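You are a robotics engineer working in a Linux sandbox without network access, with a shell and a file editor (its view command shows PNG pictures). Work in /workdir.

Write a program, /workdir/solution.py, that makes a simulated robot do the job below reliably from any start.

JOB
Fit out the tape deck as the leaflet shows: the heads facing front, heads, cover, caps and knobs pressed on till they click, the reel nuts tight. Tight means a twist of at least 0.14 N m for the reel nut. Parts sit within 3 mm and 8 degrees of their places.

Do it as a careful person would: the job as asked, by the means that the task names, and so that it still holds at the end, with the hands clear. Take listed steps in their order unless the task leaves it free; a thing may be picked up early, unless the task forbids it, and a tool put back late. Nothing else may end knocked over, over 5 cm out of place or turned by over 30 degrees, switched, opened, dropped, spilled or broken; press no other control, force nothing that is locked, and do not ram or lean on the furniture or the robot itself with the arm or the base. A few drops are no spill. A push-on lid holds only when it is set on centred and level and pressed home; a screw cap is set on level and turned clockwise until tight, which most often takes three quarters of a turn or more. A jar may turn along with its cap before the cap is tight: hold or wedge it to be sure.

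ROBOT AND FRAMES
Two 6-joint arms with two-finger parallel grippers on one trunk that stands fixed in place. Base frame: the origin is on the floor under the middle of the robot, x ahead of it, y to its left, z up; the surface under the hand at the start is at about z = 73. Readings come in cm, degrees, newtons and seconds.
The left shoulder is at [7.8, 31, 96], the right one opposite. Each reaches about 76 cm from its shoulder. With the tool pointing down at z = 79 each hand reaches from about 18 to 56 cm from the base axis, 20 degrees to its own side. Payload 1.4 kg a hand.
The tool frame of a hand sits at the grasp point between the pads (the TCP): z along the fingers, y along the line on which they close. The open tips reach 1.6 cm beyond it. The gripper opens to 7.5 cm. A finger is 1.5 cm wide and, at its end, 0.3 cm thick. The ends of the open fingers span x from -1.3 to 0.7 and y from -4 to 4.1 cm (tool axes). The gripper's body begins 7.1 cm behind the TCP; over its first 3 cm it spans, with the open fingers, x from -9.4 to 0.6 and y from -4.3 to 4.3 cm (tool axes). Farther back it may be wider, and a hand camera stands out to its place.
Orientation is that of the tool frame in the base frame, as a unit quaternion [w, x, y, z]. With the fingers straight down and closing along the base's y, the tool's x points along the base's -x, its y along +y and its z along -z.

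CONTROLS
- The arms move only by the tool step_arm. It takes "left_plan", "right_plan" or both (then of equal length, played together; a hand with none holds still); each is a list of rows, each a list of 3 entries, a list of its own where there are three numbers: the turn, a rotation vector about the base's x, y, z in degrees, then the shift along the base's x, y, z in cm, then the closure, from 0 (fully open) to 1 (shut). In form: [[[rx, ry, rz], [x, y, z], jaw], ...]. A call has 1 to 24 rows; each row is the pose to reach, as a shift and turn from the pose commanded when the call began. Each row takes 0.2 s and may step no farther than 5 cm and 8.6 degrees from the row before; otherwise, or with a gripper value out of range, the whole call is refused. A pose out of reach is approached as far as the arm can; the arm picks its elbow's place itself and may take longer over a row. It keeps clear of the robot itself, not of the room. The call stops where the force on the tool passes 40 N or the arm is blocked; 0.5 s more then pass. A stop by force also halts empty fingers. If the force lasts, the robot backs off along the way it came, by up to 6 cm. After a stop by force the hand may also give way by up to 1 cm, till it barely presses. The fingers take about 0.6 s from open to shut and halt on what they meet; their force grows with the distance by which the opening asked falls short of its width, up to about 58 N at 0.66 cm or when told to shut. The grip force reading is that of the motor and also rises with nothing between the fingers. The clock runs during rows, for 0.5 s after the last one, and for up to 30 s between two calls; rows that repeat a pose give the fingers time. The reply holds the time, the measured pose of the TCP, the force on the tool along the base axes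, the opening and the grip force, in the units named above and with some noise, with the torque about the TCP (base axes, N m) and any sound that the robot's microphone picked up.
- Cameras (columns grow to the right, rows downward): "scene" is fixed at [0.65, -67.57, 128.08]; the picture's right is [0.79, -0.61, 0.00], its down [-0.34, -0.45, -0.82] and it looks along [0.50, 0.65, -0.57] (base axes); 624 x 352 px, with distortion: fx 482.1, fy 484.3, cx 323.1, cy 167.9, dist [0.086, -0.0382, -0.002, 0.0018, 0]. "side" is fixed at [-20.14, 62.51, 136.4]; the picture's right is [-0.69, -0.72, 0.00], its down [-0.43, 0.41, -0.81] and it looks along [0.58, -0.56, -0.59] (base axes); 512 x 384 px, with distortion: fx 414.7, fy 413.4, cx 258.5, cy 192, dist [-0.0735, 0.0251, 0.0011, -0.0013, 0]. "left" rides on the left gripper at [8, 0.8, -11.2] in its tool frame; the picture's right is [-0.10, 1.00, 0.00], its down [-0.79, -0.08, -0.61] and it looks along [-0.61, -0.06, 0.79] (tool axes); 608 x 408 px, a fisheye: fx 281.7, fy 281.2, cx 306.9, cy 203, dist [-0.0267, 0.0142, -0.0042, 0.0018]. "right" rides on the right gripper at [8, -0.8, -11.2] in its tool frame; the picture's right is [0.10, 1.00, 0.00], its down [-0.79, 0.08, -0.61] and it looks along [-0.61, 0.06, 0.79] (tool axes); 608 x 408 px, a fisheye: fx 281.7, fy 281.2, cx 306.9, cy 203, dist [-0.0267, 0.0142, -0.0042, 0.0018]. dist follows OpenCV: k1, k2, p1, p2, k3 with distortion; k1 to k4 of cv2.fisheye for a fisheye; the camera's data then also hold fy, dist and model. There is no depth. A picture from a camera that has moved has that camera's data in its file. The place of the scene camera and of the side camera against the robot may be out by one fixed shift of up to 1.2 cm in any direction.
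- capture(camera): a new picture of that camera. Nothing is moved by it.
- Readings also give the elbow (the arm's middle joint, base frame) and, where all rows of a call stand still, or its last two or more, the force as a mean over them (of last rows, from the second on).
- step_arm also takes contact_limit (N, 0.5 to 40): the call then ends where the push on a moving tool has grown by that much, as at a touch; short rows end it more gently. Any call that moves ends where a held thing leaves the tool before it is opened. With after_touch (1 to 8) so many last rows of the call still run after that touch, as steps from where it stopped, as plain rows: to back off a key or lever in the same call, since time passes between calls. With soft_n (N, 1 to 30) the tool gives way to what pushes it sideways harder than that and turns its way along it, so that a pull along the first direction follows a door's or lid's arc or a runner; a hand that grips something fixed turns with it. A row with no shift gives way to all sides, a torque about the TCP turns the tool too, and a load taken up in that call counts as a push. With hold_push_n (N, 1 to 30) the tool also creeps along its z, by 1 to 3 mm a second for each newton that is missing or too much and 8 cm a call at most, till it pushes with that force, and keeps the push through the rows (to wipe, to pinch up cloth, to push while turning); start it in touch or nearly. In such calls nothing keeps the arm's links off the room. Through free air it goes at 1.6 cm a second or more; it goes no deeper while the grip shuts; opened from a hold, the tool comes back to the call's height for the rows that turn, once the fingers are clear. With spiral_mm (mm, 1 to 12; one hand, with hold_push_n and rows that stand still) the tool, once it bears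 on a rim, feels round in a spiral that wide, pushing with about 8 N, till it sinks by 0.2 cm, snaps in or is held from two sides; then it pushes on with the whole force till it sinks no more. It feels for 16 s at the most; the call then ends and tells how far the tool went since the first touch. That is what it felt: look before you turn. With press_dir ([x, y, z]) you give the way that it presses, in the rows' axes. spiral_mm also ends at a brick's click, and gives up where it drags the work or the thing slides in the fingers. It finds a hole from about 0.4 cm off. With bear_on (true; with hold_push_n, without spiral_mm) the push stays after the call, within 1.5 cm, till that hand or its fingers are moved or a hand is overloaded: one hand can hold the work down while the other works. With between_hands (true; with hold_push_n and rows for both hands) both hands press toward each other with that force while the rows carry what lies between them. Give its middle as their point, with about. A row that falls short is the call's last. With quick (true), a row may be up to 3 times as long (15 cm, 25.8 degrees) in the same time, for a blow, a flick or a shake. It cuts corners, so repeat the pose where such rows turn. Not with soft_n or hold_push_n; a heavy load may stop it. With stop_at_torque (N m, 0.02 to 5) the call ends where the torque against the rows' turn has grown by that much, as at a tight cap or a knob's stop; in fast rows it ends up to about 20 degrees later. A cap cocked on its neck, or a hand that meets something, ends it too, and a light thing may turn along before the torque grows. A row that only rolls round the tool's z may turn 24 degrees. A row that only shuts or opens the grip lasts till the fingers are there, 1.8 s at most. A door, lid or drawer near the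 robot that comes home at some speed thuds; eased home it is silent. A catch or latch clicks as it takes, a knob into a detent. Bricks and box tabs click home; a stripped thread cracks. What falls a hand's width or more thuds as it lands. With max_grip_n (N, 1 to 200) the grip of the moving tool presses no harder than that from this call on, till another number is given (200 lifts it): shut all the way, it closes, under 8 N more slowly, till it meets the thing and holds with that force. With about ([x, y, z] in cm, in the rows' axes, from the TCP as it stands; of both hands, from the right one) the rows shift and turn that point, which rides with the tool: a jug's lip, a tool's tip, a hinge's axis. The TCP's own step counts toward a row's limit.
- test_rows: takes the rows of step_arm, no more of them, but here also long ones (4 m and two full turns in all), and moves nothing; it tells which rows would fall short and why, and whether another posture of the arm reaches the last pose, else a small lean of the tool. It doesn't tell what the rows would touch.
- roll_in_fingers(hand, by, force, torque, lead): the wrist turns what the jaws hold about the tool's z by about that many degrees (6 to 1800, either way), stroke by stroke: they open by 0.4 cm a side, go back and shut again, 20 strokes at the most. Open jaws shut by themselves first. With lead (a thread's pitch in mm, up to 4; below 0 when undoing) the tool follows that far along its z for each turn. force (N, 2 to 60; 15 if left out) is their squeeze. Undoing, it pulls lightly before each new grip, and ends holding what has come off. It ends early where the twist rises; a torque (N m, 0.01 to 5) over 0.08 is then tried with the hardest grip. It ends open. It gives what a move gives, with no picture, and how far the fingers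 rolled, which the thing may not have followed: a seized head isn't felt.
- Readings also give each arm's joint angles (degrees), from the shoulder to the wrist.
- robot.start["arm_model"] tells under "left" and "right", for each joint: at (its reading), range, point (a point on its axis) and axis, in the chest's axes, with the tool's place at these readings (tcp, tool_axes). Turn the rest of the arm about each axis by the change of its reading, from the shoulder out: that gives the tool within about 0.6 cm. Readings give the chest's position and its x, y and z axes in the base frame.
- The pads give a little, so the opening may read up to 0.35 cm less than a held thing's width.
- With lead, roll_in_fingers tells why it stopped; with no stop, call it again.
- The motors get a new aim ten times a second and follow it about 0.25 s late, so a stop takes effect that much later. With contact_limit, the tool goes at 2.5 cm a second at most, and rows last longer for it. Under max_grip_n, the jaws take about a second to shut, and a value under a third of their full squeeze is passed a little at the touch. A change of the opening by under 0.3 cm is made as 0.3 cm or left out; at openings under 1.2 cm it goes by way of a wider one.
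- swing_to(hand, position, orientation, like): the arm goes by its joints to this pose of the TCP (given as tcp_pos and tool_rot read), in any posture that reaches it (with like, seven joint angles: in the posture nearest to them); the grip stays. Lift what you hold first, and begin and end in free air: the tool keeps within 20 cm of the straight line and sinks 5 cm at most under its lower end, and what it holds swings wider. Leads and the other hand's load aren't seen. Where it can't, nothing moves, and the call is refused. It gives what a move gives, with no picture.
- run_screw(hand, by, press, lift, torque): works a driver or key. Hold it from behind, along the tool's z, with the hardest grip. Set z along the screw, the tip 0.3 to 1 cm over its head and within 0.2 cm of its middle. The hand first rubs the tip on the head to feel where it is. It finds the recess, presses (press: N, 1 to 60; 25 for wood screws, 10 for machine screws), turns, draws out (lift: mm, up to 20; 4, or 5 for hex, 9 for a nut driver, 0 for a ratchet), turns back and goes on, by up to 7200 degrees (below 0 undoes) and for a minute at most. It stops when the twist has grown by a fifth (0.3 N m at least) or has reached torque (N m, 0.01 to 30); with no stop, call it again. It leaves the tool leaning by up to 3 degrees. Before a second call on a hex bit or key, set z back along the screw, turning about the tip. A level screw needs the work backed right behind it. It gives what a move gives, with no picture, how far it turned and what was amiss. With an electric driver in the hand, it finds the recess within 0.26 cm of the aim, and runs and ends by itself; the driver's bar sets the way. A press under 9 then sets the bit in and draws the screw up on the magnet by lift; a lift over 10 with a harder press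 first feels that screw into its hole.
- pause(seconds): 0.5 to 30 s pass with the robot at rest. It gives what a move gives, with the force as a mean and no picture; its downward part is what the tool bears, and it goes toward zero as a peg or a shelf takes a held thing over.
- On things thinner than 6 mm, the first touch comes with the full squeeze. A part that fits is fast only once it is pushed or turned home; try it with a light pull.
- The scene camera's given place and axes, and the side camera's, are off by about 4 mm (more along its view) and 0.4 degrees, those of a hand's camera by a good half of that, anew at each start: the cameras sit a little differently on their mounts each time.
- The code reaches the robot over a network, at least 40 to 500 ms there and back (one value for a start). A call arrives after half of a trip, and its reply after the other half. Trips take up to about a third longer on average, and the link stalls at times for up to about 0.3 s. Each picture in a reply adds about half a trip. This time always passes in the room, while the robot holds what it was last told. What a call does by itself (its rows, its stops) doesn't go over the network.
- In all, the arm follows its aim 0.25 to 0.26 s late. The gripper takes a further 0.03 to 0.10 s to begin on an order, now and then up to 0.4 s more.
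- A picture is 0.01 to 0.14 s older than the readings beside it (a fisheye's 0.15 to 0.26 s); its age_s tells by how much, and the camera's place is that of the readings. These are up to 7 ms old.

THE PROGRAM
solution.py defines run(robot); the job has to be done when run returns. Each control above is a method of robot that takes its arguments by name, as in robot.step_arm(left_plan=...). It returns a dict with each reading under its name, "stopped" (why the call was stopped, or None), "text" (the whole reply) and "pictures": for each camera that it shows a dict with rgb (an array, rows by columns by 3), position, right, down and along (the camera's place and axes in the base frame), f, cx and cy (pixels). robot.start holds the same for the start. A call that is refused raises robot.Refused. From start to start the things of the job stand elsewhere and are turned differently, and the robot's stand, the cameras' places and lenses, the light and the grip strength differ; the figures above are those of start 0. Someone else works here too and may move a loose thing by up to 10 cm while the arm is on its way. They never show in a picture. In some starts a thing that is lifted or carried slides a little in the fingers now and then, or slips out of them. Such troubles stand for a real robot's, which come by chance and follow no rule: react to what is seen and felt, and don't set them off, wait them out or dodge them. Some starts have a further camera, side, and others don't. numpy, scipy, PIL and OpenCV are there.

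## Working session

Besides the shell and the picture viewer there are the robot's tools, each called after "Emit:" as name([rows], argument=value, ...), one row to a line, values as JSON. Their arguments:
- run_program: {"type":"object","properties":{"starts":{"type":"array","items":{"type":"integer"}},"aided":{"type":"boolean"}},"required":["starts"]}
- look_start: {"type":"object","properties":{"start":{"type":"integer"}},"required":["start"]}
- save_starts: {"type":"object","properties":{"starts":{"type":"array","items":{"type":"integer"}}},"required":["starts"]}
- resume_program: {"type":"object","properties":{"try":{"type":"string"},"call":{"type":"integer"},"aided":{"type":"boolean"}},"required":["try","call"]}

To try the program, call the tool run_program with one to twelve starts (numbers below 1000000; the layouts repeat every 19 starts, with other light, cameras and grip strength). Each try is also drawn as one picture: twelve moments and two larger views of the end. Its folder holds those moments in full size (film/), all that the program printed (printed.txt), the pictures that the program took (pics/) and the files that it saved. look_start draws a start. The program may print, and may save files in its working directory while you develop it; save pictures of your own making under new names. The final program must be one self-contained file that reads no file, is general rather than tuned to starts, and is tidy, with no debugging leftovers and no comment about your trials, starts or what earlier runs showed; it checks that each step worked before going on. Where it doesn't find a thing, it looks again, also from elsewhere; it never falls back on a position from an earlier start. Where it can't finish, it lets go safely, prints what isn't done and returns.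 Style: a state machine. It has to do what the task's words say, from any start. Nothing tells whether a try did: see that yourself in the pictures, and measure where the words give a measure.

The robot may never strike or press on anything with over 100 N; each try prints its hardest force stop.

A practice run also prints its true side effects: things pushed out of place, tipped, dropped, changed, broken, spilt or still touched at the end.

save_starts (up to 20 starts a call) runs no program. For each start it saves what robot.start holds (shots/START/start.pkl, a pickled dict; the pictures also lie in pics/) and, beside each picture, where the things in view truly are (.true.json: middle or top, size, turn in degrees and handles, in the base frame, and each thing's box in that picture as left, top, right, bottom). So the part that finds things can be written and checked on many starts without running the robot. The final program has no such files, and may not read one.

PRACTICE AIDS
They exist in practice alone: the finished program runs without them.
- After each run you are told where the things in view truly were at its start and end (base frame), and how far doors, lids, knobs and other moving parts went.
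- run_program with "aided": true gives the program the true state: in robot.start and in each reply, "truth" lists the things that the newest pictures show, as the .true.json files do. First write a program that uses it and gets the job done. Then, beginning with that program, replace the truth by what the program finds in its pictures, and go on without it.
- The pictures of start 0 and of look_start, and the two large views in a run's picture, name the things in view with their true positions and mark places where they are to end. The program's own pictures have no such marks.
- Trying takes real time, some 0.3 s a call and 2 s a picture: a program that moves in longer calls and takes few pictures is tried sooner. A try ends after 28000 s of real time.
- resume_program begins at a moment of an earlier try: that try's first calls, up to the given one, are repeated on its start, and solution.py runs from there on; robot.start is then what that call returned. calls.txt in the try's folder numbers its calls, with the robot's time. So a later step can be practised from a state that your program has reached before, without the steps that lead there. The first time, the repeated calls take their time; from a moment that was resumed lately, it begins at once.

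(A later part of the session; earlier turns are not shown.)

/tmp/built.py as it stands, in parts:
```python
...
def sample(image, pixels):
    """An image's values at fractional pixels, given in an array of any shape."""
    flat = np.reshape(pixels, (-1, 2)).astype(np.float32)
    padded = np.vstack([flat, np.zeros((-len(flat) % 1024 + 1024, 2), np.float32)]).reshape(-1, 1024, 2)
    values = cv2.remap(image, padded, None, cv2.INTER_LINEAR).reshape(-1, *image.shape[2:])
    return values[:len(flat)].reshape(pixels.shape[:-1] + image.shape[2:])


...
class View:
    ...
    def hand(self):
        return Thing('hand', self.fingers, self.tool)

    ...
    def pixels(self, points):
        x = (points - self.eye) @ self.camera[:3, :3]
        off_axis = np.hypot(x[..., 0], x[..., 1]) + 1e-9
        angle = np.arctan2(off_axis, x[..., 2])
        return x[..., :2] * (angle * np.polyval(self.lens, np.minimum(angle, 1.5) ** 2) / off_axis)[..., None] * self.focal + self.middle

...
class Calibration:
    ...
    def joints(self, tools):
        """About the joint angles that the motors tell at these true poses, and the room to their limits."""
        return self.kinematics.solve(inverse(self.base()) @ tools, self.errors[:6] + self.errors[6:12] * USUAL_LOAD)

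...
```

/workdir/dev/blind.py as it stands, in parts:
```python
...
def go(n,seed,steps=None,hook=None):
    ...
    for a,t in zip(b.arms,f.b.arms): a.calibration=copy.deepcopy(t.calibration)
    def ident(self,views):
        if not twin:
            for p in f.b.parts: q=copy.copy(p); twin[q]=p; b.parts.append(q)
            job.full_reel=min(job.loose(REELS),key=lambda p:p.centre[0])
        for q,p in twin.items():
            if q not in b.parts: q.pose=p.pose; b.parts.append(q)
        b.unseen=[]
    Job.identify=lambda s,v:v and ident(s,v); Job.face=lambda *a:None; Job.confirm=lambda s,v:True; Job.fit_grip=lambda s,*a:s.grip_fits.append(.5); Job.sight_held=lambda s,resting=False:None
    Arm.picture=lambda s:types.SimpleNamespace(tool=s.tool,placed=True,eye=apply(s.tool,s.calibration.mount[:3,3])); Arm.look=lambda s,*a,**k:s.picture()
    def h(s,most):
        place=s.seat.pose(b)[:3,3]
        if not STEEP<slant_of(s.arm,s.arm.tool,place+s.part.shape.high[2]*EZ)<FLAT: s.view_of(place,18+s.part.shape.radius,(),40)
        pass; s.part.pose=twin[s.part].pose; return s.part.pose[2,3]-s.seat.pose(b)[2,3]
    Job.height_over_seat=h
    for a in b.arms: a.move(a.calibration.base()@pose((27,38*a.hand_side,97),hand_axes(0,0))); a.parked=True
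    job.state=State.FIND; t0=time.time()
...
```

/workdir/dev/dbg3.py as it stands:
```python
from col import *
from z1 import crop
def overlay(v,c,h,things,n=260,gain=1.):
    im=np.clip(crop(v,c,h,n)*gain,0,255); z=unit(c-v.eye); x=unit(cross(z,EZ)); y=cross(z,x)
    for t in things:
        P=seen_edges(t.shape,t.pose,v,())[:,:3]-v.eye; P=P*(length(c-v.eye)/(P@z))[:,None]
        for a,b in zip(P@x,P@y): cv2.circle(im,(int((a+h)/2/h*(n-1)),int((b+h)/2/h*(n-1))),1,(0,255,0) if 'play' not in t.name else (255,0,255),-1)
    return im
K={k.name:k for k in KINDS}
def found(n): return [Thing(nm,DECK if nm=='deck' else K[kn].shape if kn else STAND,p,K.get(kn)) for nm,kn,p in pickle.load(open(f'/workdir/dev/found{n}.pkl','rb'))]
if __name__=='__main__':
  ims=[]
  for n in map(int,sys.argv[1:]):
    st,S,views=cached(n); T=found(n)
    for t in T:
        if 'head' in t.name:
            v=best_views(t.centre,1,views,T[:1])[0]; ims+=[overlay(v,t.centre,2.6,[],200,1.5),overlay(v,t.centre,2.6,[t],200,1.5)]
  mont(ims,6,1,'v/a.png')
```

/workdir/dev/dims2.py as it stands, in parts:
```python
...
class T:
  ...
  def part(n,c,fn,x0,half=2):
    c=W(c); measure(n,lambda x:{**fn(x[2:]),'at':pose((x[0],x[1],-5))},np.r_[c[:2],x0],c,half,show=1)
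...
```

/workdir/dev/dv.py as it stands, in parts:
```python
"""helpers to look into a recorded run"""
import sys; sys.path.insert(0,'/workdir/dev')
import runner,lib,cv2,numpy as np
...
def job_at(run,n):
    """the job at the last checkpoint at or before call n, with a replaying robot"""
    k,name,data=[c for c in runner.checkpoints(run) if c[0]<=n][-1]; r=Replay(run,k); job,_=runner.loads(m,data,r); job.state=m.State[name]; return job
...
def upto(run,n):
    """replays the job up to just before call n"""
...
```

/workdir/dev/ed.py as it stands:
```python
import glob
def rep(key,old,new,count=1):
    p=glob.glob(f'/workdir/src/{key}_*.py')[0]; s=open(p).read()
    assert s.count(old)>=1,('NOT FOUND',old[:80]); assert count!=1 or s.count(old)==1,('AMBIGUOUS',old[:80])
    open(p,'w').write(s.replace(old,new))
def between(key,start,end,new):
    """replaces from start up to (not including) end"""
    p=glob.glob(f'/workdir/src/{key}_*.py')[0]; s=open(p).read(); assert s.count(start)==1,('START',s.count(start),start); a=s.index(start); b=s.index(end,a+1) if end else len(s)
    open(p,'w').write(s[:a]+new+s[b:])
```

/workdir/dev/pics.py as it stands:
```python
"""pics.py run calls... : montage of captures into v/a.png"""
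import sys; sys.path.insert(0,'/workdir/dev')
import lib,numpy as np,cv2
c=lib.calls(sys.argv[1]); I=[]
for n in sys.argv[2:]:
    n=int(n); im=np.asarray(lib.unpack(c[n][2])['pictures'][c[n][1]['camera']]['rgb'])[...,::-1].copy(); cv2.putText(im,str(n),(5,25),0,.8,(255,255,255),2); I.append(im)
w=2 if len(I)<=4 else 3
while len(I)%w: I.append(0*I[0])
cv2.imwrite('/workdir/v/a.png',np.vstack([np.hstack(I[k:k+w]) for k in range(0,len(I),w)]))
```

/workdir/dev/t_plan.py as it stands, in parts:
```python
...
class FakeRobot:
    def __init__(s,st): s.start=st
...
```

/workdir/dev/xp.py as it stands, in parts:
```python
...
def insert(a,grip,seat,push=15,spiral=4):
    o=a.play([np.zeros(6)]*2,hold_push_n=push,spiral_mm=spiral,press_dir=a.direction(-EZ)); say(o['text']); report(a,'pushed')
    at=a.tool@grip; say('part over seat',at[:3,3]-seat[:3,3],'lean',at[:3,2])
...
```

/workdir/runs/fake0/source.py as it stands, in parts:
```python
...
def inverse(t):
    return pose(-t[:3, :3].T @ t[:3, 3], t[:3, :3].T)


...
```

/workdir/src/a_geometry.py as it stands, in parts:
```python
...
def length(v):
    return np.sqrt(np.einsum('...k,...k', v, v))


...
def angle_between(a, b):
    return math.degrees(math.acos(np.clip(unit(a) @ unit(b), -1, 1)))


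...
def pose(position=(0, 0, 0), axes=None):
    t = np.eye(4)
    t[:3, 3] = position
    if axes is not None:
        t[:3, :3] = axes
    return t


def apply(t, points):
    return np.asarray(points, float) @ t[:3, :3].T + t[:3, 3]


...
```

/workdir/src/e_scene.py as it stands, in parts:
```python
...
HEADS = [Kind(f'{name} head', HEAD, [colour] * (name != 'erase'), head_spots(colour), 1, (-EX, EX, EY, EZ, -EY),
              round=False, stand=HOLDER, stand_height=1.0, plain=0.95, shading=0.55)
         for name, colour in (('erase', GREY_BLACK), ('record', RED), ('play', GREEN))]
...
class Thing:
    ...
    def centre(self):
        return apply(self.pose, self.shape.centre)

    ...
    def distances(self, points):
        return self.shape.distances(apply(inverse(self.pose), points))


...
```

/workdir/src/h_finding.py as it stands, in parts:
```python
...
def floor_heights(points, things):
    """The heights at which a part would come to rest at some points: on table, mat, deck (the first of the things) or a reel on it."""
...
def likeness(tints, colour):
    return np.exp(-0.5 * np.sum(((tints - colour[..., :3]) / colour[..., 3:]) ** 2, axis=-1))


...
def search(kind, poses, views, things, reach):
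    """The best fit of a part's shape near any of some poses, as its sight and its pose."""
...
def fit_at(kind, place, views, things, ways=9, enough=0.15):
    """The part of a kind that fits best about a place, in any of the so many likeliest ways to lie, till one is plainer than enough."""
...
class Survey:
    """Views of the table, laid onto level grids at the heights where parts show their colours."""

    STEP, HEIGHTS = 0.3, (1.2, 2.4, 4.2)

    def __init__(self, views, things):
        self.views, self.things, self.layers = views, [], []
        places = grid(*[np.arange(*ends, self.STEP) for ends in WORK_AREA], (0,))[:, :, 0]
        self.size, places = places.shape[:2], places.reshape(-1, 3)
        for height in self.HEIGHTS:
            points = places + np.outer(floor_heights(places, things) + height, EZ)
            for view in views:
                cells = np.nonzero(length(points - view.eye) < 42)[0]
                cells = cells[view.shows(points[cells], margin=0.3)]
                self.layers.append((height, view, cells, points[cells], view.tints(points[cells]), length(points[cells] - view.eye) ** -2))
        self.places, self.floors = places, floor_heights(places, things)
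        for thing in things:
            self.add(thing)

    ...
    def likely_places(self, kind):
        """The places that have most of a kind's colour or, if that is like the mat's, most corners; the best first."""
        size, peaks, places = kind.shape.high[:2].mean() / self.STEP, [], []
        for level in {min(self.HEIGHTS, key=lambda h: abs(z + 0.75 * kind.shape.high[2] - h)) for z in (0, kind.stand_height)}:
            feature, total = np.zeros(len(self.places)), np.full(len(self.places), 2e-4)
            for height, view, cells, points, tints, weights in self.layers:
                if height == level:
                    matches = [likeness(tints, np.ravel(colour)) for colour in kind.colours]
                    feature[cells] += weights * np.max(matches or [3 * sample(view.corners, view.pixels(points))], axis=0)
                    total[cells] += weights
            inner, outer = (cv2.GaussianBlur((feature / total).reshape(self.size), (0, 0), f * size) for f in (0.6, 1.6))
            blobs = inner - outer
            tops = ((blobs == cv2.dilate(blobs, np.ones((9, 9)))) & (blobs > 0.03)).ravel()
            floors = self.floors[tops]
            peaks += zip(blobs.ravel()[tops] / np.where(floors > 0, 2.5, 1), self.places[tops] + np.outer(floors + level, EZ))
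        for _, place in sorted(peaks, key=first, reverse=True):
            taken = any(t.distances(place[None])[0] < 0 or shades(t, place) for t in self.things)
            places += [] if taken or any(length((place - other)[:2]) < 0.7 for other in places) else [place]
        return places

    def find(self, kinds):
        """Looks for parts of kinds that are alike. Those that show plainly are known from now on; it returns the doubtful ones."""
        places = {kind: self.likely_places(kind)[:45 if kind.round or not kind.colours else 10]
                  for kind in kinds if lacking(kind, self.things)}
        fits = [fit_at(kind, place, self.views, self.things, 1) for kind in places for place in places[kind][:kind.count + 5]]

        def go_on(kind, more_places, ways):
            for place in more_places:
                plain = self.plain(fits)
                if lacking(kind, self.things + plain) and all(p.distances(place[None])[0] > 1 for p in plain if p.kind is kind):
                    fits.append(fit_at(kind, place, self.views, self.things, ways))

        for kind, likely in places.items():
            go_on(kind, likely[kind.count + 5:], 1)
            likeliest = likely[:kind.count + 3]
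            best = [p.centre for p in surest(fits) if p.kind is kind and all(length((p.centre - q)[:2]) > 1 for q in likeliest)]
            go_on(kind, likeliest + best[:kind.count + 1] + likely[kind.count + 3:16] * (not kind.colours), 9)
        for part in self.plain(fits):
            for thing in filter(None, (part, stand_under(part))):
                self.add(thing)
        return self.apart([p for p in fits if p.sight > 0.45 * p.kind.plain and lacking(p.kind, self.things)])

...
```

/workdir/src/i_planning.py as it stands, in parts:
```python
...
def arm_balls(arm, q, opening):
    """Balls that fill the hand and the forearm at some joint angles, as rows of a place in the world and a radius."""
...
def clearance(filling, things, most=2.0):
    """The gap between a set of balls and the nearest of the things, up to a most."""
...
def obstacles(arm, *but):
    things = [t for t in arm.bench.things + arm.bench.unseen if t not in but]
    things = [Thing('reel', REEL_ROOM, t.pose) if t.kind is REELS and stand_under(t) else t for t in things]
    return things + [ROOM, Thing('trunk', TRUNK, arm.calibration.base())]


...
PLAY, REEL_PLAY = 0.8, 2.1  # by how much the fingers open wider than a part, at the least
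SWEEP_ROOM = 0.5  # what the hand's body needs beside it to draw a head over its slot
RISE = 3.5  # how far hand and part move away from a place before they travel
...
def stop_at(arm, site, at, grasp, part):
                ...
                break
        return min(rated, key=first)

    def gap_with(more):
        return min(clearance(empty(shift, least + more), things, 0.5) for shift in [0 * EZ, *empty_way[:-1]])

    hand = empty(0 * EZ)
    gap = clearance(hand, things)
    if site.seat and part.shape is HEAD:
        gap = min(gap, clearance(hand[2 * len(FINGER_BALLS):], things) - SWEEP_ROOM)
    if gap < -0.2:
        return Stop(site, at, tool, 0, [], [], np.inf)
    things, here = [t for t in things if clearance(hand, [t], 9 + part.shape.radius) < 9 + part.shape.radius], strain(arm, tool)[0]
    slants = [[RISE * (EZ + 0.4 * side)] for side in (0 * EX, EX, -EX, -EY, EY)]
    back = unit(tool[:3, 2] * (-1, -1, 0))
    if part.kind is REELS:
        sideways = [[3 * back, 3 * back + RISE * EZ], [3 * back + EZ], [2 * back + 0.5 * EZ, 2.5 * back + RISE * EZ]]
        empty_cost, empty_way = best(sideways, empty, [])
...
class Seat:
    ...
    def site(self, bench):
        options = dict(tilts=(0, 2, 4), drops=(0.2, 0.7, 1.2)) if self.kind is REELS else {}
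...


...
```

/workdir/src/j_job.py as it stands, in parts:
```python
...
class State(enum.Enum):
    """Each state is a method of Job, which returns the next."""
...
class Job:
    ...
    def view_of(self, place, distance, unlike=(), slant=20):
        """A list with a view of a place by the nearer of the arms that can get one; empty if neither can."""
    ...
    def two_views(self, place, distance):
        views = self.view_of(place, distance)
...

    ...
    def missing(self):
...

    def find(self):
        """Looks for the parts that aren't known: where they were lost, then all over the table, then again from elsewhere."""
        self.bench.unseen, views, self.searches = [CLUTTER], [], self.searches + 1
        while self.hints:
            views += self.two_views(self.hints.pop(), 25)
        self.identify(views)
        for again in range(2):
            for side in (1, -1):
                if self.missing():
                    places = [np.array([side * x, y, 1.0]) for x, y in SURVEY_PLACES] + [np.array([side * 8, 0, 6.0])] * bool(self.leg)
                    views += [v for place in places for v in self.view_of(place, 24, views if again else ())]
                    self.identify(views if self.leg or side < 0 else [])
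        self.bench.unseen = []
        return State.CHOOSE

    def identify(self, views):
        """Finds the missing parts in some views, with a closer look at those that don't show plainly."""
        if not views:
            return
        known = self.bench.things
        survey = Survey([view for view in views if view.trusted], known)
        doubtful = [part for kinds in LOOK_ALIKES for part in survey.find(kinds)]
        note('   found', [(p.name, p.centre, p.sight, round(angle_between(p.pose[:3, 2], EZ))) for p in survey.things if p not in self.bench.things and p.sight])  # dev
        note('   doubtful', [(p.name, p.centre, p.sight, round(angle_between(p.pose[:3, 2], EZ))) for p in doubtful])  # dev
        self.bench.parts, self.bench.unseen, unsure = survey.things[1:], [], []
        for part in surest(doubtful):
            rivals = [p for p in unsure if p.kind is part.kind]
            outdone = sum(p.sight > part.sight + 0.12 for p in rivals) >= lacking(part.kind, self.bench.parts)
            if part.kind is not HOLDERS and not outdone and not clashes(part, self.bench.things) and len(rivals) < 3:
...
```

```bash
cd /workdir && python dev/pics.py 023_start2068 55 59 69 71; sed -n 30,103p src/h_finding.py
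```

```text
def likeness(tints, colour):
    return np.exp(-0.5 * np.sum(((tints - colour[..., :3]) / colour[..., 3:]) ** 2, axis=-1))


def colour_support(kind, at, views, things, shifts=NO_SHIFT):
    """How well the colours in the views are those of a part at this pose (0 to 1), for each shift."""
    total, count, points = np.zeros(len(shifts)), 3, apply(at, kind.spots[:, :3])
    normals = kind.spot_normals @ at[:3, :3].T
    shade = np.outer(kind.shading * (1 - normals[:, 2].clip(0)), (1, 0, 0))
    for view in views:
        shown = view.shows(points, things) & ~kind.shape.hides(apply(inverse(at), view.eye), kind.spots[:, :3], -0.03)
        if kind.mirrors:
            shown &= (points - view.eye)[:, 2] > 2 * np.sum((points - view.eye) * normals, axis=1) * normals[:, 2]
        if shown.any():
            total += likeness(view.tints_at(view.shifted(points[shown], shifts)) + shade[shown], kind.spots[shown, 3:]).sum(1)
            count += shown.sum()
    return total / count


def sights(kind, at, views, things, shifts, blur):
    """How surely the views show a part at this pose, by its edges and its colours, for each shift."""
    edges = support(kind.shape, at, views, things, shifts, blur).clip(0)
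    return edges + np.sqrt(edges * colour_support(kind, at, views, things, shifts))


def sight(kind, at, views, things):
    return sights(kind, at, views, things, NO_SHIFT, 0)[0]


def resting(shape, underside, place, floor, direction=0.0):
    """The pose of a shape that lies on a floor with its middle over a place."""
    axes = turn(EZ, direction) @ (turn(EX, 180) if underside[2] == 1 else align(underside, -EZ))
    return pose((*(place - axes @ shape.centre)[:2], floor - (shape.skin @ axes[2]).min()), axes)


def likely_poses(kind, place, things):
    """The poses in which a part may lie about a place, in groups, the likeliest group first."""
    def poses(underside, floor):
        directions = np.arange(0, 360, min(20, 40 / kind.shape.radius)) / (2 if kind.reversible else 1)
        directions = (0,) if kind.round and abs(underside[2]) == 1 else directions
        return [resting(kind.shape, underside, place, floor, d) for d in directions]

    floors = np.unique(floor_heights(place + circle(0.8, 0, 1)[:, :3], things))
    if kind.stand:
        yield poses(-EZ, kind.stand_height + kind.shape.low[2])
    for underside in kind.undersides:
        group = [at for floor in floors for at in poses(underside, floor)]
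        if kind.round and underside[2] == -1 and abs(max(abs(place[:2]) - MAT_OUTER)) < 2:
            group += [resting(kind.shape, LEANING, place, TABLE_Z, d) for d in range(0, 360, 90)]
        yield group


def search(kind, poses, views, things, reach):
    """The best fit of a part's shape near any of some poses, as its sight and its pose."""
    shifts = grid(*[spread(-reach, reach, max(0.15, reach / 12))] * 2, (0,)).reshape(-1, 3)
    rough = []
    for at in poses:
        scores = sights(kind, at, views[:2], things, shifts, 1.0)
        rough.append((scores.max(), pose(shifts[np.argmax(scores)]) @ at))
    rough = [at for _, at in sorted(rough, key=first, reverse=True)[:2 if len(poses) < 8 else 5]]
    fits = [refine(kind.shape, at, views, freedom_of([0.3 * EX, 0.3 * EY], [8 * EZ]), things) for at in rough]
    return max(((sight(kind, at, views, things), at) for at in fits), key=first)


def best_views(place, radius, views, things):
    """Up to three views that show the most of a place."""
    points = place + np.vstack([circle(radius, z, radius / 2)[:, :3] for z in (-0.5, 0.3)])
    merits = [(view.shows(points, things).mean() ** 2 / length(place - view.eye), view) for view in views]
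    merits = sorted(merits, key=first, reverse=True)[:3]
    return [view for merit, view in merits if merit > max(0.005, 0.53 * merits[0][0])]
```

View /workdir/v/a.png

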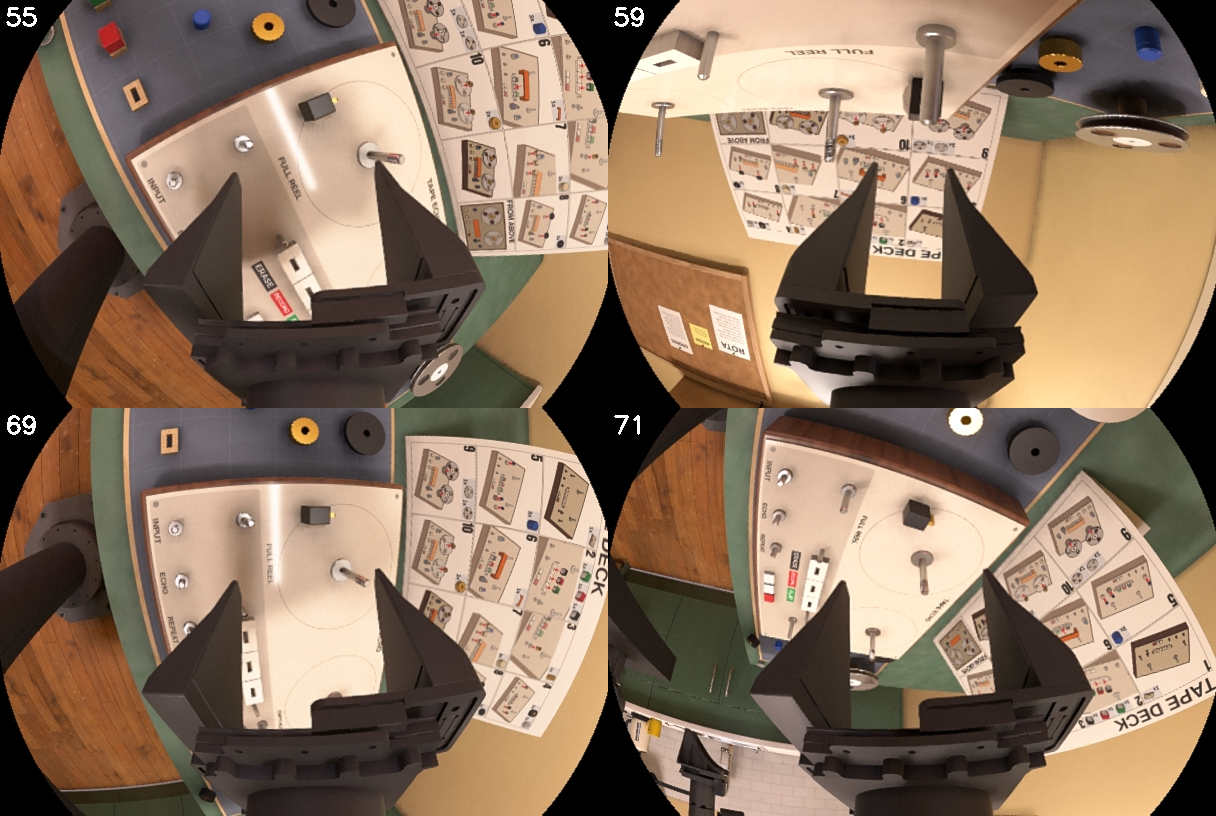

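```bash
cd /workdir/dev && cat > /tmp/d4.py <<'E'
import sys; sys.path.insert(0,'/workdir/dev')
from dv import *
import time
run='023_start2068'
job=upto(run,63); arm=job.arm; q=arm.calibration.joints(arm.tool)[0][0]
F=arm_balls(arm,q,arm.opening); 
for th in obstacles(arm,job.part):
    d=th.distances(F[:,:3])-F[:,3]; k=int(np.argmin(d))
    if d[k]<1: print(th.name,d[k].round(2),'tool',apply(inverse(arm.tool),F[k,:3]).round(1),'deck',apply(inverse(job.bench.deck.pose),F[k,:3]).round(1))
st=job.leg.start; print('stop',st.opening,st.empty_way,'tipz',(apply(arm.tool,LOWEST_CORNERS)[:,2]).round(2),(apply(st.tool,LOWEST_CORNERS)[:,2]).round(2), job.part.centre)
F=arm_balls(arm,arm.calibration.joints(st.tool)[0][0],st.opening)
for th in obstacles(arm,job.part):
    d=th.distances(F[:,:3])-F[:,3]; k=int(np.argmin(d))
    if d[k]<1: print('planned',th.name,d[k].round(2),'tool',apply(inverse(st.tool),F[k,:3]).round(1),'deck',apply(inverse(job.bench.deck.pose),F[k,:3]).round(1))
old=job.part.centre
got=[]
Job.identify=lambda s,v:(got.append(v),(_ for _ in ()).throw(Halt))
job=job_at(run,67)
try: job.find()
except Halt: pass
views=got[0]; kind=HEADS[0]
sv=Survey(views,job.bench.things); P=sv.likely_places(kind); print(len(P),[(k,p.round(1)) for k,p in enumerate(P) if length((p-old)[:2])<3])
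t=time.time(); f=fit_at(kind,old,views,job.bench.things); print(f.centre.round(2),f.sight,angle_between(f.pose[:3,2],EZ),time.time()-t)
E
python /tmp/d4.py 2>&1 | grep -v "swing\|look" | cut -c1-250; sed -n '/def plain/,/^def /p' ../src/h_finding.py | head -30; grep -n "^DECK\b\|^DECK =\|POSTS" ../src/e_scene.py | cut -c1-200
```

```text
deck 0.48 tool [  8.    1.3 -12.1] deck [-15.5 -13.9   1.2]
stop 3.5700000000000003 [array([0. , 0. , 3.5])] tipz [ 5.83  6.83 18.63  3.53] [ 5.41  6.4  18.23  3.25] [-14.01   2.03   5.95]
planned deck 0.38 tool [  8.    1.3 -12.1] deck [-15.4 -14.1   0.9]
68 [(18, array([-14.5,   0.9,   6.2])), (24, array([-14.5,   2.7,   6.2]))]
[-13.97   1.97   5.98] 1.0060888518648659 89.99999999990999 1.6651403903961182
    def plain(self, fits):
        parts = []
        for part in self.apart([p for p in fits if p.sight > p.kind.plain]):
            parts += [part] if lacking(part.kind, self.things + parts) else []
        return parts


def stand_under(part):
16:CAPSTAN, PINCH_POST, GUIDE_POSTS = (9.4, -4.6), (9.4, -7.2), [(-14.0, -4.5), (14.2, -4.5)]
17:KNOB_POSTS = [(-5.0, -10.2), (-9.5, -10.2), (-14.0, -10.2)]
19:POSTS = [(CAPSTAN, 2.2), (PINCH_POST, 3.2)] + [(p, 3.2) for p in GUIDE_POSTS] + [(p, 1.5) for p in KNOB_POSTS]
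21:DECK = Shape(drums=[d for p, top in POSTS for d in ((0.65, 0, 0.4, *p), (0.3, 0.4, top, *p))]
26:POSTS_ONLY = Shape(DECK.drums, DECK.blocks[1:].reshape(-1, 6), step=5)
```

```bash
cd /workdir && awk '/PLAN head cover/{f=1} /PLAN knob 1/{f=0} f' runs/023_start2069/log.txt | grep -v "  look\|  swing\|hover\|clearing" | cut -c1-170 | head -90
```

```text
 285 == PLAN head cover t 405.10
 285 plan cover 8.80 ((right 3.18 h90 t10 c0.0 [40. -7.] h-0 t10 c0.0 [ 27. -11.]) (right 3.18 h-180 t50 c0.0 [ 27. -11.] h180 t50 c0.5 ))
 285 == PICK head cover t 405.10
 287    track [.02 .00 -.04] [.00 .00 .21] 1.36
 289    down [-.05 -.03 -.00] [.40 .48 .71] None
 290    shut 3.12 3.18 [-.15 -.05 -.14]
 291    grip [.00 .01 -.00] 0.26 [.62]
 292 == PUT_DOWN head cover t 414.80
 294    grip [-.03 -.00 .05] -0.70 [.57]
 299    track [.04 .08 -.02] [.00 .00 .18] 1.22
 299 == PLAN head cover t 423.10
 299 plan cover 5.90 ((right 3.18 h-180 t50 c0.0 [ 27. -11.] h180 t50 c0.5 ))
 299 == PICK head cover t 423.10
 303    track [.21 -.02 -.11] [.00 .00 .05] 1.09
 305    down [.00 -.13 -.10] [-1.7 .05 1.4] None
 307    shut 3.14 3.18 [-.09 .07 -.02]
 308    grip [.06 .01 .01] 0.19 [.41]
 309 == ENTER head cover t 437.80
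 311    pitched 0.33 4.00 [.27 .00 -.17]
 311    grip [.37 .01 .11] 3.99 [.40]
 316    peck [-.20 .16 1.7] 1.80 [-.77 4.3 9.8] 
 317    rubbed [-.31 .17 1.7] 1.80 [-1.7 3.5 9.5] 
 318    held True [.02 -.03 -.00] [-.17 -.53 -.03] [.25]
 318 == ENTER head cover t 450.90
 320    pitched 0.41 0.00 [-.02 .00 .03]
 320    grip [-.00 .00 -.01] -0.04 [.25]
 327    peck [-.06 -.03 1.5] 1.80 [1.5 -2.1 10.2] 
 328    rubbed [-.13 .07 1.6] 1.80 [-.48 4.7 9.1] 
 329    held True [-.06 -.03 .01] [-.38 .11 -.03] [.32]
 329 == ENTER head cover t 464.60
 331    grip [.00 -.00 .00] 0.19 [.33]
 338    peck [-.01 .08 1.6] 1.80 [-.68 4.2 7.0] 
 339    rubbed [-.05 .17 1.6] 1.80 [-.78 3.8 8.5] 
 340    held True [-.07 -.06 -.03] [-1.2 .09 -.02] [.30]
 340 == ENTER head cover t 478.00
 342    grip [-.01 -.00 -.02] -0.14 [.33]
 346    peck [-.05 .20 1.5] 1.80 [3.7 -8.9 6.3] 
 347    rubbed [-.15 .26 1.6] 1.80 [-1.8 4.0 8.1] 
 348    held True [-.08 .01 -.00] [.37 -.39 .03] [.37]
 348 == ENTER head cover t 489.20
 350    grip [.01 .00 -.01] 0.09 [.40]
 355    peck [.08 .05 1.6] 1.80 [.62 .82 5.8] 
 356    rubbed [.01 .03 1.7] 1.80 [-.29 5.1 7.2] 
 357    held True [.01 -.02 .01] [-1.0 .05 .05] [.41]
 357 == ENTER head cover t 501.30
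 359    grip [.01 .00 .04] 0.25 [.48]
 364    peck [.04 .07 1.5] 1.80 [4.2 -8.5 7.4] 
 365    rubbed [-.04 .12 1.6] 1.80 [-.58 3.8 8.7] 
 366    held True [.01 -.02 -.01] [-.15 -.24 .06] [.45]
 366 == ENTER head cover t 513.10
 368    grip [.00 -.00 .01] 0.09 [.51]
 372    peck [.04 -.12 1.5] 1.80 [1.1 -2.8 7.0] 
 373    rubbed [.07 -.05 1.4] 1.80 [-.68 4.3 8.5] 
 374    held True [.02 .01 .13] [.30 -.48 -.01] [.18]
 374 == ENTER head cover t 524.10
 376    grip [-.01 .00 .17] -0.09 [.41]
 380    peck [.12 .14 1.6] 1.80 [-1.3 2.0 10.1] 
 381    rubbed [.14 .25 1.6] 1.80 [-2.5 3.5 10.6] 
 382    held True [.00 -.01 .00] [-.02 .02 .01] [.45]
 382 == ENTER head cover t 535.10
 384    grip [-.01 .00 -.03] -0.33 [.52]
 391    peck [-.16 .00 1.5] 1.80 [.04 4.3 12.5] 
 392    rubbed [-.16 .18 1.5] 1.80 [.44 2.5 10.7] 
 393    held True [.03 .00 .06] [.29 -.07 -.00] [.37]
 393 == ENTER head cover t 548.50
 395    grip [-.01 .00 -.04] -0.44 [.56]
 399    peck [.04 -.02 1.6] 1.80 [3.8 -9.7 7.6] 
 400    rubbed [.09 .01 1.5] 1.80 [-.08 3.3 8.2] 
 401    held True [-.00 -.01 .01] [-.10 .03 .04] [.51]
 401 == ENTER head cover t 559.60
 402 !! TROUBLE Trouble('the cover would not go into its place')
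 402 == RECOVER head cover t 561.30
 405    grip [-.00 -.01 .00] -0.02 [.54]
 411    track [-.04 -.01 -.03] [.00 .00 -.15] 1.18
 411 == PLAN head cover t 573.00
 411 plan cover 7.30 ((right 3.18 h-180 t50 c0.0 [ 27. -11.] h180 t50 c0.4 ))
 411 == PICK head cover t 573.00
 414    track [.00 -.02 -.01] [.00 .00 -.14] 1.08
 416    down [-.04 .01 .11] [-.79 -2.0 1.7] None
 417    shut 3.14 3.18 [.02 .02 .01]
 418    pitched 0.41 0.00 [-.15 .00 -.13]
 418    grip [-.01 .02 -.22] -0.37 [.47]
 419 == ENTER head cover t 584.10
 421    grip [-.01 .02 -.01] 0.02 [.52]
 426    peck [-.02 -.07 1.4] 1.80 [1.6 -6.9 .28] 
 427    rubbed [-.07 -.02 1.1] 1.80 [-4.0 8.1 -1.0] 
 427 == PRESS head cover t 597.20
 428    lowered [-.06 -.03 .49] [2.1 -4.4 5.1] 
 429    press 14 [.21 -.06 -.19] [.11 -.86 -.32] [-.02 .81 19.2]  None
 430    press 22 [.16 -.23 -.54] [-.36 -.68 -.19] [1.4 -3.9 23.8]  None
```

```bash
cd /workdir && python - <<'E'
import glob,re
for f in sorted(glob.glob('runs/02[0-3]_start*/log.txt')):
    plan=''
    for l in open(f):
        if ' plan ' in l: plan=l
        m=re.search(r'down \[(\S+) (\S+) (\S+)\]',l)
        if m and ('head' in plan.split('((')[0]) and (float(m[3])>0.25 or re.search(r'\(\(\w+ \S+ h\S+ t(60|70|80)',plan)):
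            print(f[5:18],plan.strip()[:78],'|',l.strip()[:52])
E
grep -n "hints" src/*.py | cut -c1-170; grep -n "GREY_BLACK\b" src/e_scene.py | head -3 | cut -c1-200; grep -n "def painted" -A4 src/e_scene.py
```

```text
020_start2016 54 plan erase head 5.70 ((left 1.97 h29 t70 c0.0 [-14.  10.] h-0 t-20 c0.3 )) | 61    down [-.01 -.05 -.04] [1.3 -3.1 2.2] None
020_start2030 61 plan erase head 7.50 ((right 1.97 h89 t60 c0.5 [-14.   3.] h-0 t-30 c0.3 )) | 69    down [.05 .12 .01] [6.6 -5.9 2.7] None
020_start2032 60 plan play head 5.90 ((left 1.97 h60 t70 c0.0 [-14.   9.] h-0 t-20 c0.3 )) | 67    down [.14 -.13 -.19] [.41 -3.6 3.7] None
022_start2037 31 plan erase head 2.90 ((left 1.96 h88 t10 c0.0 [-22. -11.] h90 t10 c0.2 )) | 36    down [-.01 .01 .29] [.00 -.85 2.3] None
022_start2046 57 plan record head 5.90 ((left 1.97 h59 t70 c0.0 [-14.  10.] h0 t-20 c0.3 )) | 64    down [-.09 -.05 .03] [.36 -3.5 3.1] None
022_start2047 50 plan record head 6.10 ((left 1.97 h29 t70 c0.0 [-14.   9.] h-0 t-20 c0.3 )) | 57    down [.06 -.01 .18] [.00 .50 .80] None
023_start2054 49 plan erase head 5.70 ((left 1.97 h30 t70 c0.0 [-14.   9.] h-0 t-20 c0.3 )) | 56    down [-.05 .13 .09] [-.58 -1.2 2.1] None
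023_start2061 85 plan erase head 6.70 ((right 1.97 h90 t60 c0.5 [-14.   3.] h0 t-30 c0.3 )) | 93    down [.00 -.04 .37] [-.29 .26 7.5] None
023_start2065 58 plan record head 5.90 ((left 1.97 h59 t70 c0.0 [-14.  10.] h-0 t-20 c0.3 )) | 65    down [.10 .04 -.06] [-.92 -2.1 2.9] None
023_start2068 53 plan erase head 7.40 ((right 1.97 h89 t60 c0.5 [-14.   3.] h-0 t-30 c0.3 )) | 61    down [-.17 .14 .50] [1.0 -1.3 5.9] None
023_start2070 59 plan play head 6.30 ((left 1.97 h90 t70 c0.0 [14. -9.] h-0 t-20 c0.3 )) | 66    down [-.02 .01 .01] [-2.9 -.05 2.6] None
src/j_job.py:58:        self.hints, self.searches, self.full_reel = [], 0, None
src/j_job.py:169:        self.hints.append(np.r_[np.clip(place[:2], (-44, -15), (44, 14)), floor_heights(place, self.bench.things) + 1])
src/j_job.py:201:        while self.hints:
src/j_job.py:202:            views += self.two_views(self.hints.pop(), 25)
52:GREY_BLACK, SHADE = ((-0.22, 0.04, 0.01), (0.3, 0.08, 0.05)), ((-0.6, 0.1, 0.0), (0.5, 0.4, 0.15))
99:         for name, colour in (('erase', GREY_BLACK), ('record', RED), ('play', GREEN))]
56:def painted(colour, *points):
57-    """Spots on a thing's surface: rows of a place, the colour there and that colour's spread."""
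58-    points = np.vstack([np.reshape(p, (-1, np.shape(p)[-1]))[:, :3] for p in points])
59-    return np.c_[points, np.tile(np.ravel(colour), (len(points), 1))]
60-
```

```bash
cd /workdir && cat dev/t_plan.py | cut -c1-220; cat > /tmp/e2.py <<'E'
import sys; sys.path.insert(0,'/workdir/dev')
from ed import *
rep('h',"""    def __init__(self, views, things):
        self.views, self.things, self.layers = views, [], []
""","""    def __init__(self, views, things, hints):
        self.views, self.things, self.hints, self.layers = views, [], hints, []
""")
rep('h',"""                    matches = [likeness(tints, np.ravel(colour)) for colour in kind.colours]
                    feature[cells] += weights * np.max(matches or [3 * sample(view.corners, view.pixels(points))], axis=0)
""","""                    matches = [likeness(tints, np.ravel(colour)) for colour in kind.colours]
                    if not matches:  # like the mat, but unlike the deck's plate
                        corners = sample(view.corners, view.pixels(points))
                        matches = [3 * np.where(self.floors[cells] > 0, likeness(tints, kind.spots[0, 3:]), corners)]
                    feature[cells] += weights * np.max(matches, axis=0)
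""")
rep('h',"""        fits = [fit_at(kind, place, self.views, self.things, 1) for kind in places for place in places[kind][:kind.count + 5]]
""","""        fits = [fit_at(kind, place, self.views, self.things, 1) for kind in places for place in places[kind][:kind.count + 5]]
        fits += [fit_at(kind, place, self.views, self.things) for kind, place in self.hints if kind in places]
""")
rep('j',"""        self.hints.append(np.r_[np.clip(place[:2], (-44, -15), (44, 14)), floor_heights(place, self.bench.things) + 1])
""","""        self.hints.append((part.kind, np.r_[np.clip(place[:2], *WORK_AREA.T), floor_heights(place, self.bench.things) + 1]))
""")
rep('j',"""        while self.hints:
            views += self.two_views(self.hints.pop(), 25)
        self.identify(views)
""","""        for _, place in self.hints:
            views += self.two_views(np.clip(place, (-44, -15, -9), (44, 14, 9)), 25)
        self.identify(views)
""")
rep('j',"""        self.bench.unseen = []
        return State.CHOOSE
""","""        self.bench.unseen, self.hints = [], [(kind, place) for kind, place in self.hints if kind in self.missing()][-3:]
        return State.CHOOSE
""")
rep('j',"if view.trusted], known)","if view.trusted], known, self.hints)")
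E
python /tmp/e2.py; grep -n "WORK_AREA =" src/*.py; grep -rn "Survey(" src dev/*.py | cut -c1-120
```

```text
from dbg3 import *

SV=pickle.load(open('/workdir/dev/surveys.pkl','rb'))
class FakeRobot:
    def __init__(s,st): s.start=st
def scene(n):
    S=SV[n]; st=pickle.load(open(glob.glob(f'/workdir/runs/00[67]_start{n}/log.pkl')[0],'rb'))[0]
    bench=Bench(); T=found(n); bench.deck=T[0]; bench.parts=T[1:]
    for t in truth(n,S['deck']):
        if t['name']=='guide roller':
            g=min([p for p in bench.parts if p.kind is GUIDE_ROLLERS],key=lambda p:length(p.centre-t['world']))
            if length(g.centre-t['world'])>1:
                g=min([p for p in bench.parts if p.kind is GUIDE_ROLLERS and all(length(p.centre-u['world'])>1 for u in truth(n,S['deck']))],key=lambda p:0)
                g.pose=resting(GUIDE_ROLLER,EX if t['tilt']>80 else -EZ,t['world'],TABLE_Z,t.get('yaw',0))
    bench.parts+=[stand_under(p) for p in bench.parts if p.kind and stand_under(p) and not any(length(q.centre-stand_under(p).centre)<.5 for q in bench.parts)]
    for side in ('left','right'):
        a=Arm(FakeRobot(st),side,bench); c=a.calibration; c.stand=S['base'][side]; c.errors=S['errors'][side].copy(); c.errors[12:]=0; c.mount=S['mount'][side]; bench.arms.append(a)
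        a.reading=pose((27,a.hand_side*38,97),hand_axes(0,0))
    return bench
def desc(stop):
    t=stop.tool; return 'h%.0f t%.0f c%.1f'%(heading(-t[:3,0]) if abs(t[2,1])<.5 else heading(t[:3,2]),np.degrees(np.arctan2(-t[2,0],-t[2,2])) if abs(t[2,1])<.5 else np.degrees(np.arcsin(-t[2,2])),stop.cost)
def test(n,steps=range(9),verbose=False):
    bench=scene(n); out=[]; T0=time.time()
    for k,step in enumerate(leaflet()):
        step=sorted(step,key=lambda s:min(p.pose[2,2] for p in bench.parts if p.kind is s.kind)>.9) if k==0 else step
        for seat in step:
            c=[p for p in bench.parts if p.kind is seat.kind and not hasattr(p,'done')]
            part=min(c,key=lambda p:p.centre[0]) if seat.kind is REELS or seat.place[0]<0 else max(c,key=lambda p:p.centre[0])
            if k in steps:
                t0=time.time(); N=[]; plan.__globals__['note']=lambda *a:N.append(a); legs=plan(bench,part,site_of(part),seat.site(bench),[]); cost=N[-1][2]
                if verbose or cost>5.5:
                    out.append('  %s %s T%.0f: %.1f %.1fs '%(seat.name,part.centre[:2].round(0),angle_between(part.pose[:3,2],EZ),cost,time.time()-t0)+' | '.join('%s w%.2f %s > %s %s'%(l.arm.side[0],l.grasp.width,desc(l.
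            part.pose=seat.pose(bench); part.done=True
    print(n,'%.0fs'%(time.time()-T0),*['\n'+o for o in out],flush=True)
if __name__=='__main__':
    for n in sys.argv[2:]: test(int(n),eval(sys.argv[1]),len(sys.argv)==3)
src/e_scene.py:12:WORK_AREA = np.array([(-49.3, 51.0), (-19.5, 18.0)])  # the part of the table where a hand can take things
src/j_job.py:218:        survey = Survey([view for view in views if view.trusted], known, self.hints)
dev/dbg2.py:7:    sv=Survey(views,things); P=sv.likely_places(kind); c=np.array(c)
dev/f10.py:4:    views,deck=old_views(int(a)); S=Survey(views,[deck]); [S.find(k) for k in LOOK_ALIKES[:6]]; things=S.th
dev/f11.py:14:    views,deck=old_views(int(a)); S=Survey(views,[deck]); [S.find(k) for k in LOOK_ALIKES[:-1]]; c=np.arra
dev/f8.py:4:    views,deck=old_views(int(a)) if a.isdigit() else run_views(a); S=Survey(views,[deck]); [S.find(k) for k 
dev/f9.py:6:        views,deck=old_views(int(a)) if a.isdigit() else run_views(a); S=Survey(views,[deck]); [S.find(k) fo
dev/f9.py:12:    views,things=cached(a); S=Survey(views,things); t0=time.time()
dev/t_parts.py:26:    views,deck=old_views(int(a)) if a.isdigit() else run_views(a); t0=time.time(); S=Survey(views,[dec
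```

```bash
cd /workdir && cat > /tmp/e2.py <<'E'
import sys; sys.path.insert(0,'/workdir/dev')
from ed import *
between('j',"    def find(self):","        known = self.bench.things",'''    def find(self):
        """Looks for the parts that aren't known: where they were lost, then all over the table, then again from elsewhere."""
        hints, self.hints = self.hints, []
        self.bench.unseen, self.searches = [CLUTTER], self.searches + 1
        views = [v for _, place in hints for v in self.two_views(np.clip(place, (-44, -15, -9), (44, 14, 9)), 25)]
        self.identify(views, hints)
        for again in range(2):
            for side in (1, -1):
                if self.missing():
                    places = [np.array([side * x, y, 1.0]) for x, y in SURVEY_PLACES] + [np.array([side * 8, 0, 6.0])] * bool(self.leg)
                    views += [v for place in places for v in self.view_of(place, 24, views if again else ())]
                    self.identify(views if self.leg or side < 0 else [], hints)
        self.bench.unseen = []
        return State.CHOOSE

    def identify(self, views, hints):
        """Finds the missing parts in some views, with a closer look at those that don't show plainly."""
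        if not views:
            return
''')
rep('j',"known, self.hints)","known, hints)")
rep('h','''    """Views of the table, laid onto level grids at the heights where parts show their colours."""
''','''    """Views of the table, laid onto level grids at the heights where parts show their colours.

    The hints are the kinds of the parts that have been lost, each with the place where it was last.
    """
''')
E
python /tmp/e2.py; sed -i 's/Job.identify=lambda s,v:v and ident(s,v)/Job.identify=lambda s,v,h=():v and ident(s,v)/' dev/blind.py
cat > /tmp/d4.py <<'E'
import sys; sys.path.insert(0,'/workdir/dev')
from dv import *
import time
run='023_start2068'
got=[]; real=Job.identify
Job.identify=lambda s,v,h:(got.append((v,h)),(_ for _ in ()).throw(Halt))
job=job_at(run,67); job.hints=[(HEADS[0],p) for p in job.hints]; old=job.hints[0][1]
try: job.find()
except Halt: pass
views,h=got[0]; kind=HEADS[0]
sv=Survey(views,job.bench.things,[]); P=sv.likely_places(kind); print(len(P),[(k,p.round(1)) for k,p in enumerate(P) if length((p-old)[:2])<3], [p.round(0) for p in P[:6]])
for hh in (h,[]):
    t=time.time(); sv=Survey(views,job.bench.things,hh); d=sv.find([kind]); print([(p.name,p.centre.round(2),p.sight) for p in sv.things if p not in job.bench.things],[(p.centre.round(1),round(p.sight,2)) for p in d],time.time()-t)
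E
cd dev; python /tmp/d4.py 2>&1 | grep -v "swing\|look" | cut -c1-350; (python t_plan.py "[0]" 0 1 2 3 4 5 6 7 8 9 >/tmp/p0a.txt 2>&1 & python t_plan.py "[0]" 10 11 12 13 14 15 16 17 18 > /tmp/p0b.txt 2>&1; wait); cat /tmp/p0a.txt /tmp/p0b.txt | grep head | cut -c1-190
```

```text
72 [(0, array([-14.5,   1.2,   7.4])), (1, array([-13.9,   1.8,   6.2]))] [array([-15.,   1.,   7.]), array([-14.,   2.,   6.]), array([-24.,  18.,   0.]), array([-16., -20.,   0.]), array([-15.,  18.,   2.]), array([-24., -10.,   1.])]
[('erase head', array([-13.97,   1.97,   5.98]), 1.0060888518648659)] [] 3.5241096019744873
[('erase head', array([-13.97,   1.97,   5.98]), 1.0051436275445726)] [] 9.310296535491943
  record head [-25. -10.] T90: 13.1 7.1s l w2.61 h145 t10 c1.3 > h150 t10 c0.1 [-14.  10.] | l w1.97 h60 t70 c0.0 > h-0 t-20 c0.3 
  erase head [39.  6.] T177: inf 15.7s 
  record head [-28. -14.] T91: 13.7 4.8s l w1.97 h123 t49 c0.3 > h-0 t50 c0.3 [ 13. -10.] | r w1.97 h-0 t-50 c0.2 > h-180 t40 c0.0  
  play head [-34. -11.] T0: 5.7 0.1s l w1.96 h90 t40 c0.1 > h90 t40 c0.5 
  erase head [-22. -11.] T0: 6.2 0.1s l w1.97 h-0 t-10 c0.1 > h91 t-10 c0.3  
  play head [-34. -11.] T0: 5.9 0.1s l w1.97 h-0 t10 c0.0 > h91 t10 c0.0 
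  erase head [-25. -11.] T90: 16.8 4.3s l w1.97 h6 t40 c0.5 > h120 t40 c0.1 [-14.   1.] | l w2.61 h30 t40 c0.0 > h90 t40 c0.0 [-13.   2.] | l w1.97 h180 t-50 c0.2 > h-0 t40 c0.0  
  play head [-34. -11.] T0: 5.7 0.0s l w1.96 h89 t40 c0.1 > h90 t40 c0.4 
  play head [-34.  -8.] T90: 10.6 4.5s l w2.61 h77 t10 c0.2 > h0 t10 c0.3 [14. -9.] | l w1.97 h90 t70 c0.0 > h-0 t-20 c0.3 
  play head [-35. -12.] T90: 13.2 7.3s l w2.61 h-179 t-10 c0.5 > h-60 t-10 c0.0 [12. -8.] | r w1.97 h30 t-50 c0.5 > h86 t40 c0.0 
  record head [-26. -11.] T90: 11.1 4.4s l w2.61 h137 t-10 c0.7 > h-30 t-10 c0.0 [-14.  10.] | l w1.97 h60 t70 c0.0 > h-0 t-20 c0.3 
  record head [-29. -12.] T90: 11.2 4.6s l w2.61 h72 t10 c0.4 > h120 t10 c0.4 [-14.  10.] | l w1.97 h30 t70 c0.0 > h-0 t-20 c0.3 
  erase head [-24.  -9.] T90: 14.2 7.5s l w2.61 h-12 t30 c0.7 > h0 t30 c0.4 [-14.   3.] | r w1.97 h90 t60 c0.4 > h-0 t-30 c0.3 
  erase head [32.  5.] T90: inf 13.3s  
  record head [-25. -11.] T90: 18.1 3.8s l w2.61 h55 t50 c0.0 > h-150 t-40 c0.1 [-25. -13.] | l w2.61 h30 t40 c0.0 > h120 t40 c0.1 [-13.   2.] | l w1.97 h30 t60 c0.0 > h180 t-30 c0.4  
  play head [-34. -10.] T0: 6.5 0.1s l w1.97 h178 t40 c0.3 > h-0 t40 c0.4 
  play head [-32.  -9.] T92: 10.5 5.4s l w1.97 h165 t22 c0.9 > h60 t20 c0.0 [-14.  10.] | l w1.97 h60 t70 c0.0 > h-0 t-20 c0.3 
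```

```bash
cd /workdir && cat > /tmp/e2.py <<'E'
import sys; sys.path.insert(0,'/workdir/dev')
from ed import *
rep('i',"    if site.seat and part.shape is HEAD:\n        gap = min(gap, clearance(hand[2 * len(FINGER_BALLS):], things) - SWEEP_ROOM)","    if part.shape is HEAD and site.floor > PLATE_Z - 0.3:\n        gap = min(gap, clearance(hand[2 * len(FINGER_BALLS):], things) - BODY_ROOM)")
rep('i',"SWEEP_ROOM = 0.5  # what the hand's body needs beside it to draw a head over its slot","BODY_ROOM = 0.5  # what the hand's body needs beside it to take a head off the deck or to draw it over its slot")
E
python /tmp/e2.py; cd dev; (python t_plan.py "[0]" 0 1 2 3 4 5 6 7 8 9 >/tmp/p1a.txt 2>&1 & python t_plan.py "[0]" 10 11 12 13 14 15 16 17 18 > /tmp/p1b.txt 2>&1; wait); diff <(cat /tmp/p0a.txt /tmp/p0b.txt | grep head | sed 's/ [0-9.]*s / /') <(cat /tmp/p1a.txt /tmp/p1b.txt | grep head| sed 's/ [0-9.]*s / /') | cut -c1-200
```

```text
7c7
<   erase head [-25. -11.] T90: 16.8 l w1.97 h6 t40 c0.5 > h120 t40 c0.1 [-14.   1.] | l w2.61 h30 t40 c0.0 > h90 t40 c0.0 [-13.   2.] | l w1.97 h180 t-50 c0.2 > h-0 t40 c0.0  
---
>   erase head [-25. -11.] T90: 18.0 l w1.97 h6 t40 c0.5 > h120 t40 c0.1 [-14.   1.] | l w2.61 h30 t40 c0.0 > h90 t40 c0.0 [-13.   2.] | l w1.97 h180 t-50 c0.7 > h-0 t40 c0.0  
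12,13c12,13
<   record head [-29. -12.] T90: 11.2 l w2.61 h72 t10 c0.4 > h120 t10 c0.4 [-14.  10.] | l w1.97 h30 t70 c0.0 > h-0 t-20 c0.3 
<   erase head [-24.  -9.] T90: 14.2 l w2.61 h-12 t30 c0.7 > h0 t30 c0.4 [-14.   3.] | r w1.97 h90 t60 c0.4 > h-0 t-30 c0.3 
---
>   record head [-29. -12.] T90: 11.4 l w2.61 h72 t10 c0.4 > h150 t10 c0.3 [-14.  10.] | l w1.97 h60 t70 c0.0 > h-0 t-20 c0.3 
>   erase head [-24.  -9.] T90: 15.3 l w2.61 h-12 t40 c2.6 > h60 t40 c0.0 [ 13. -10.] | r w1.97 h150 t60 c0.2 > h-0 t-30 c0.3 
```

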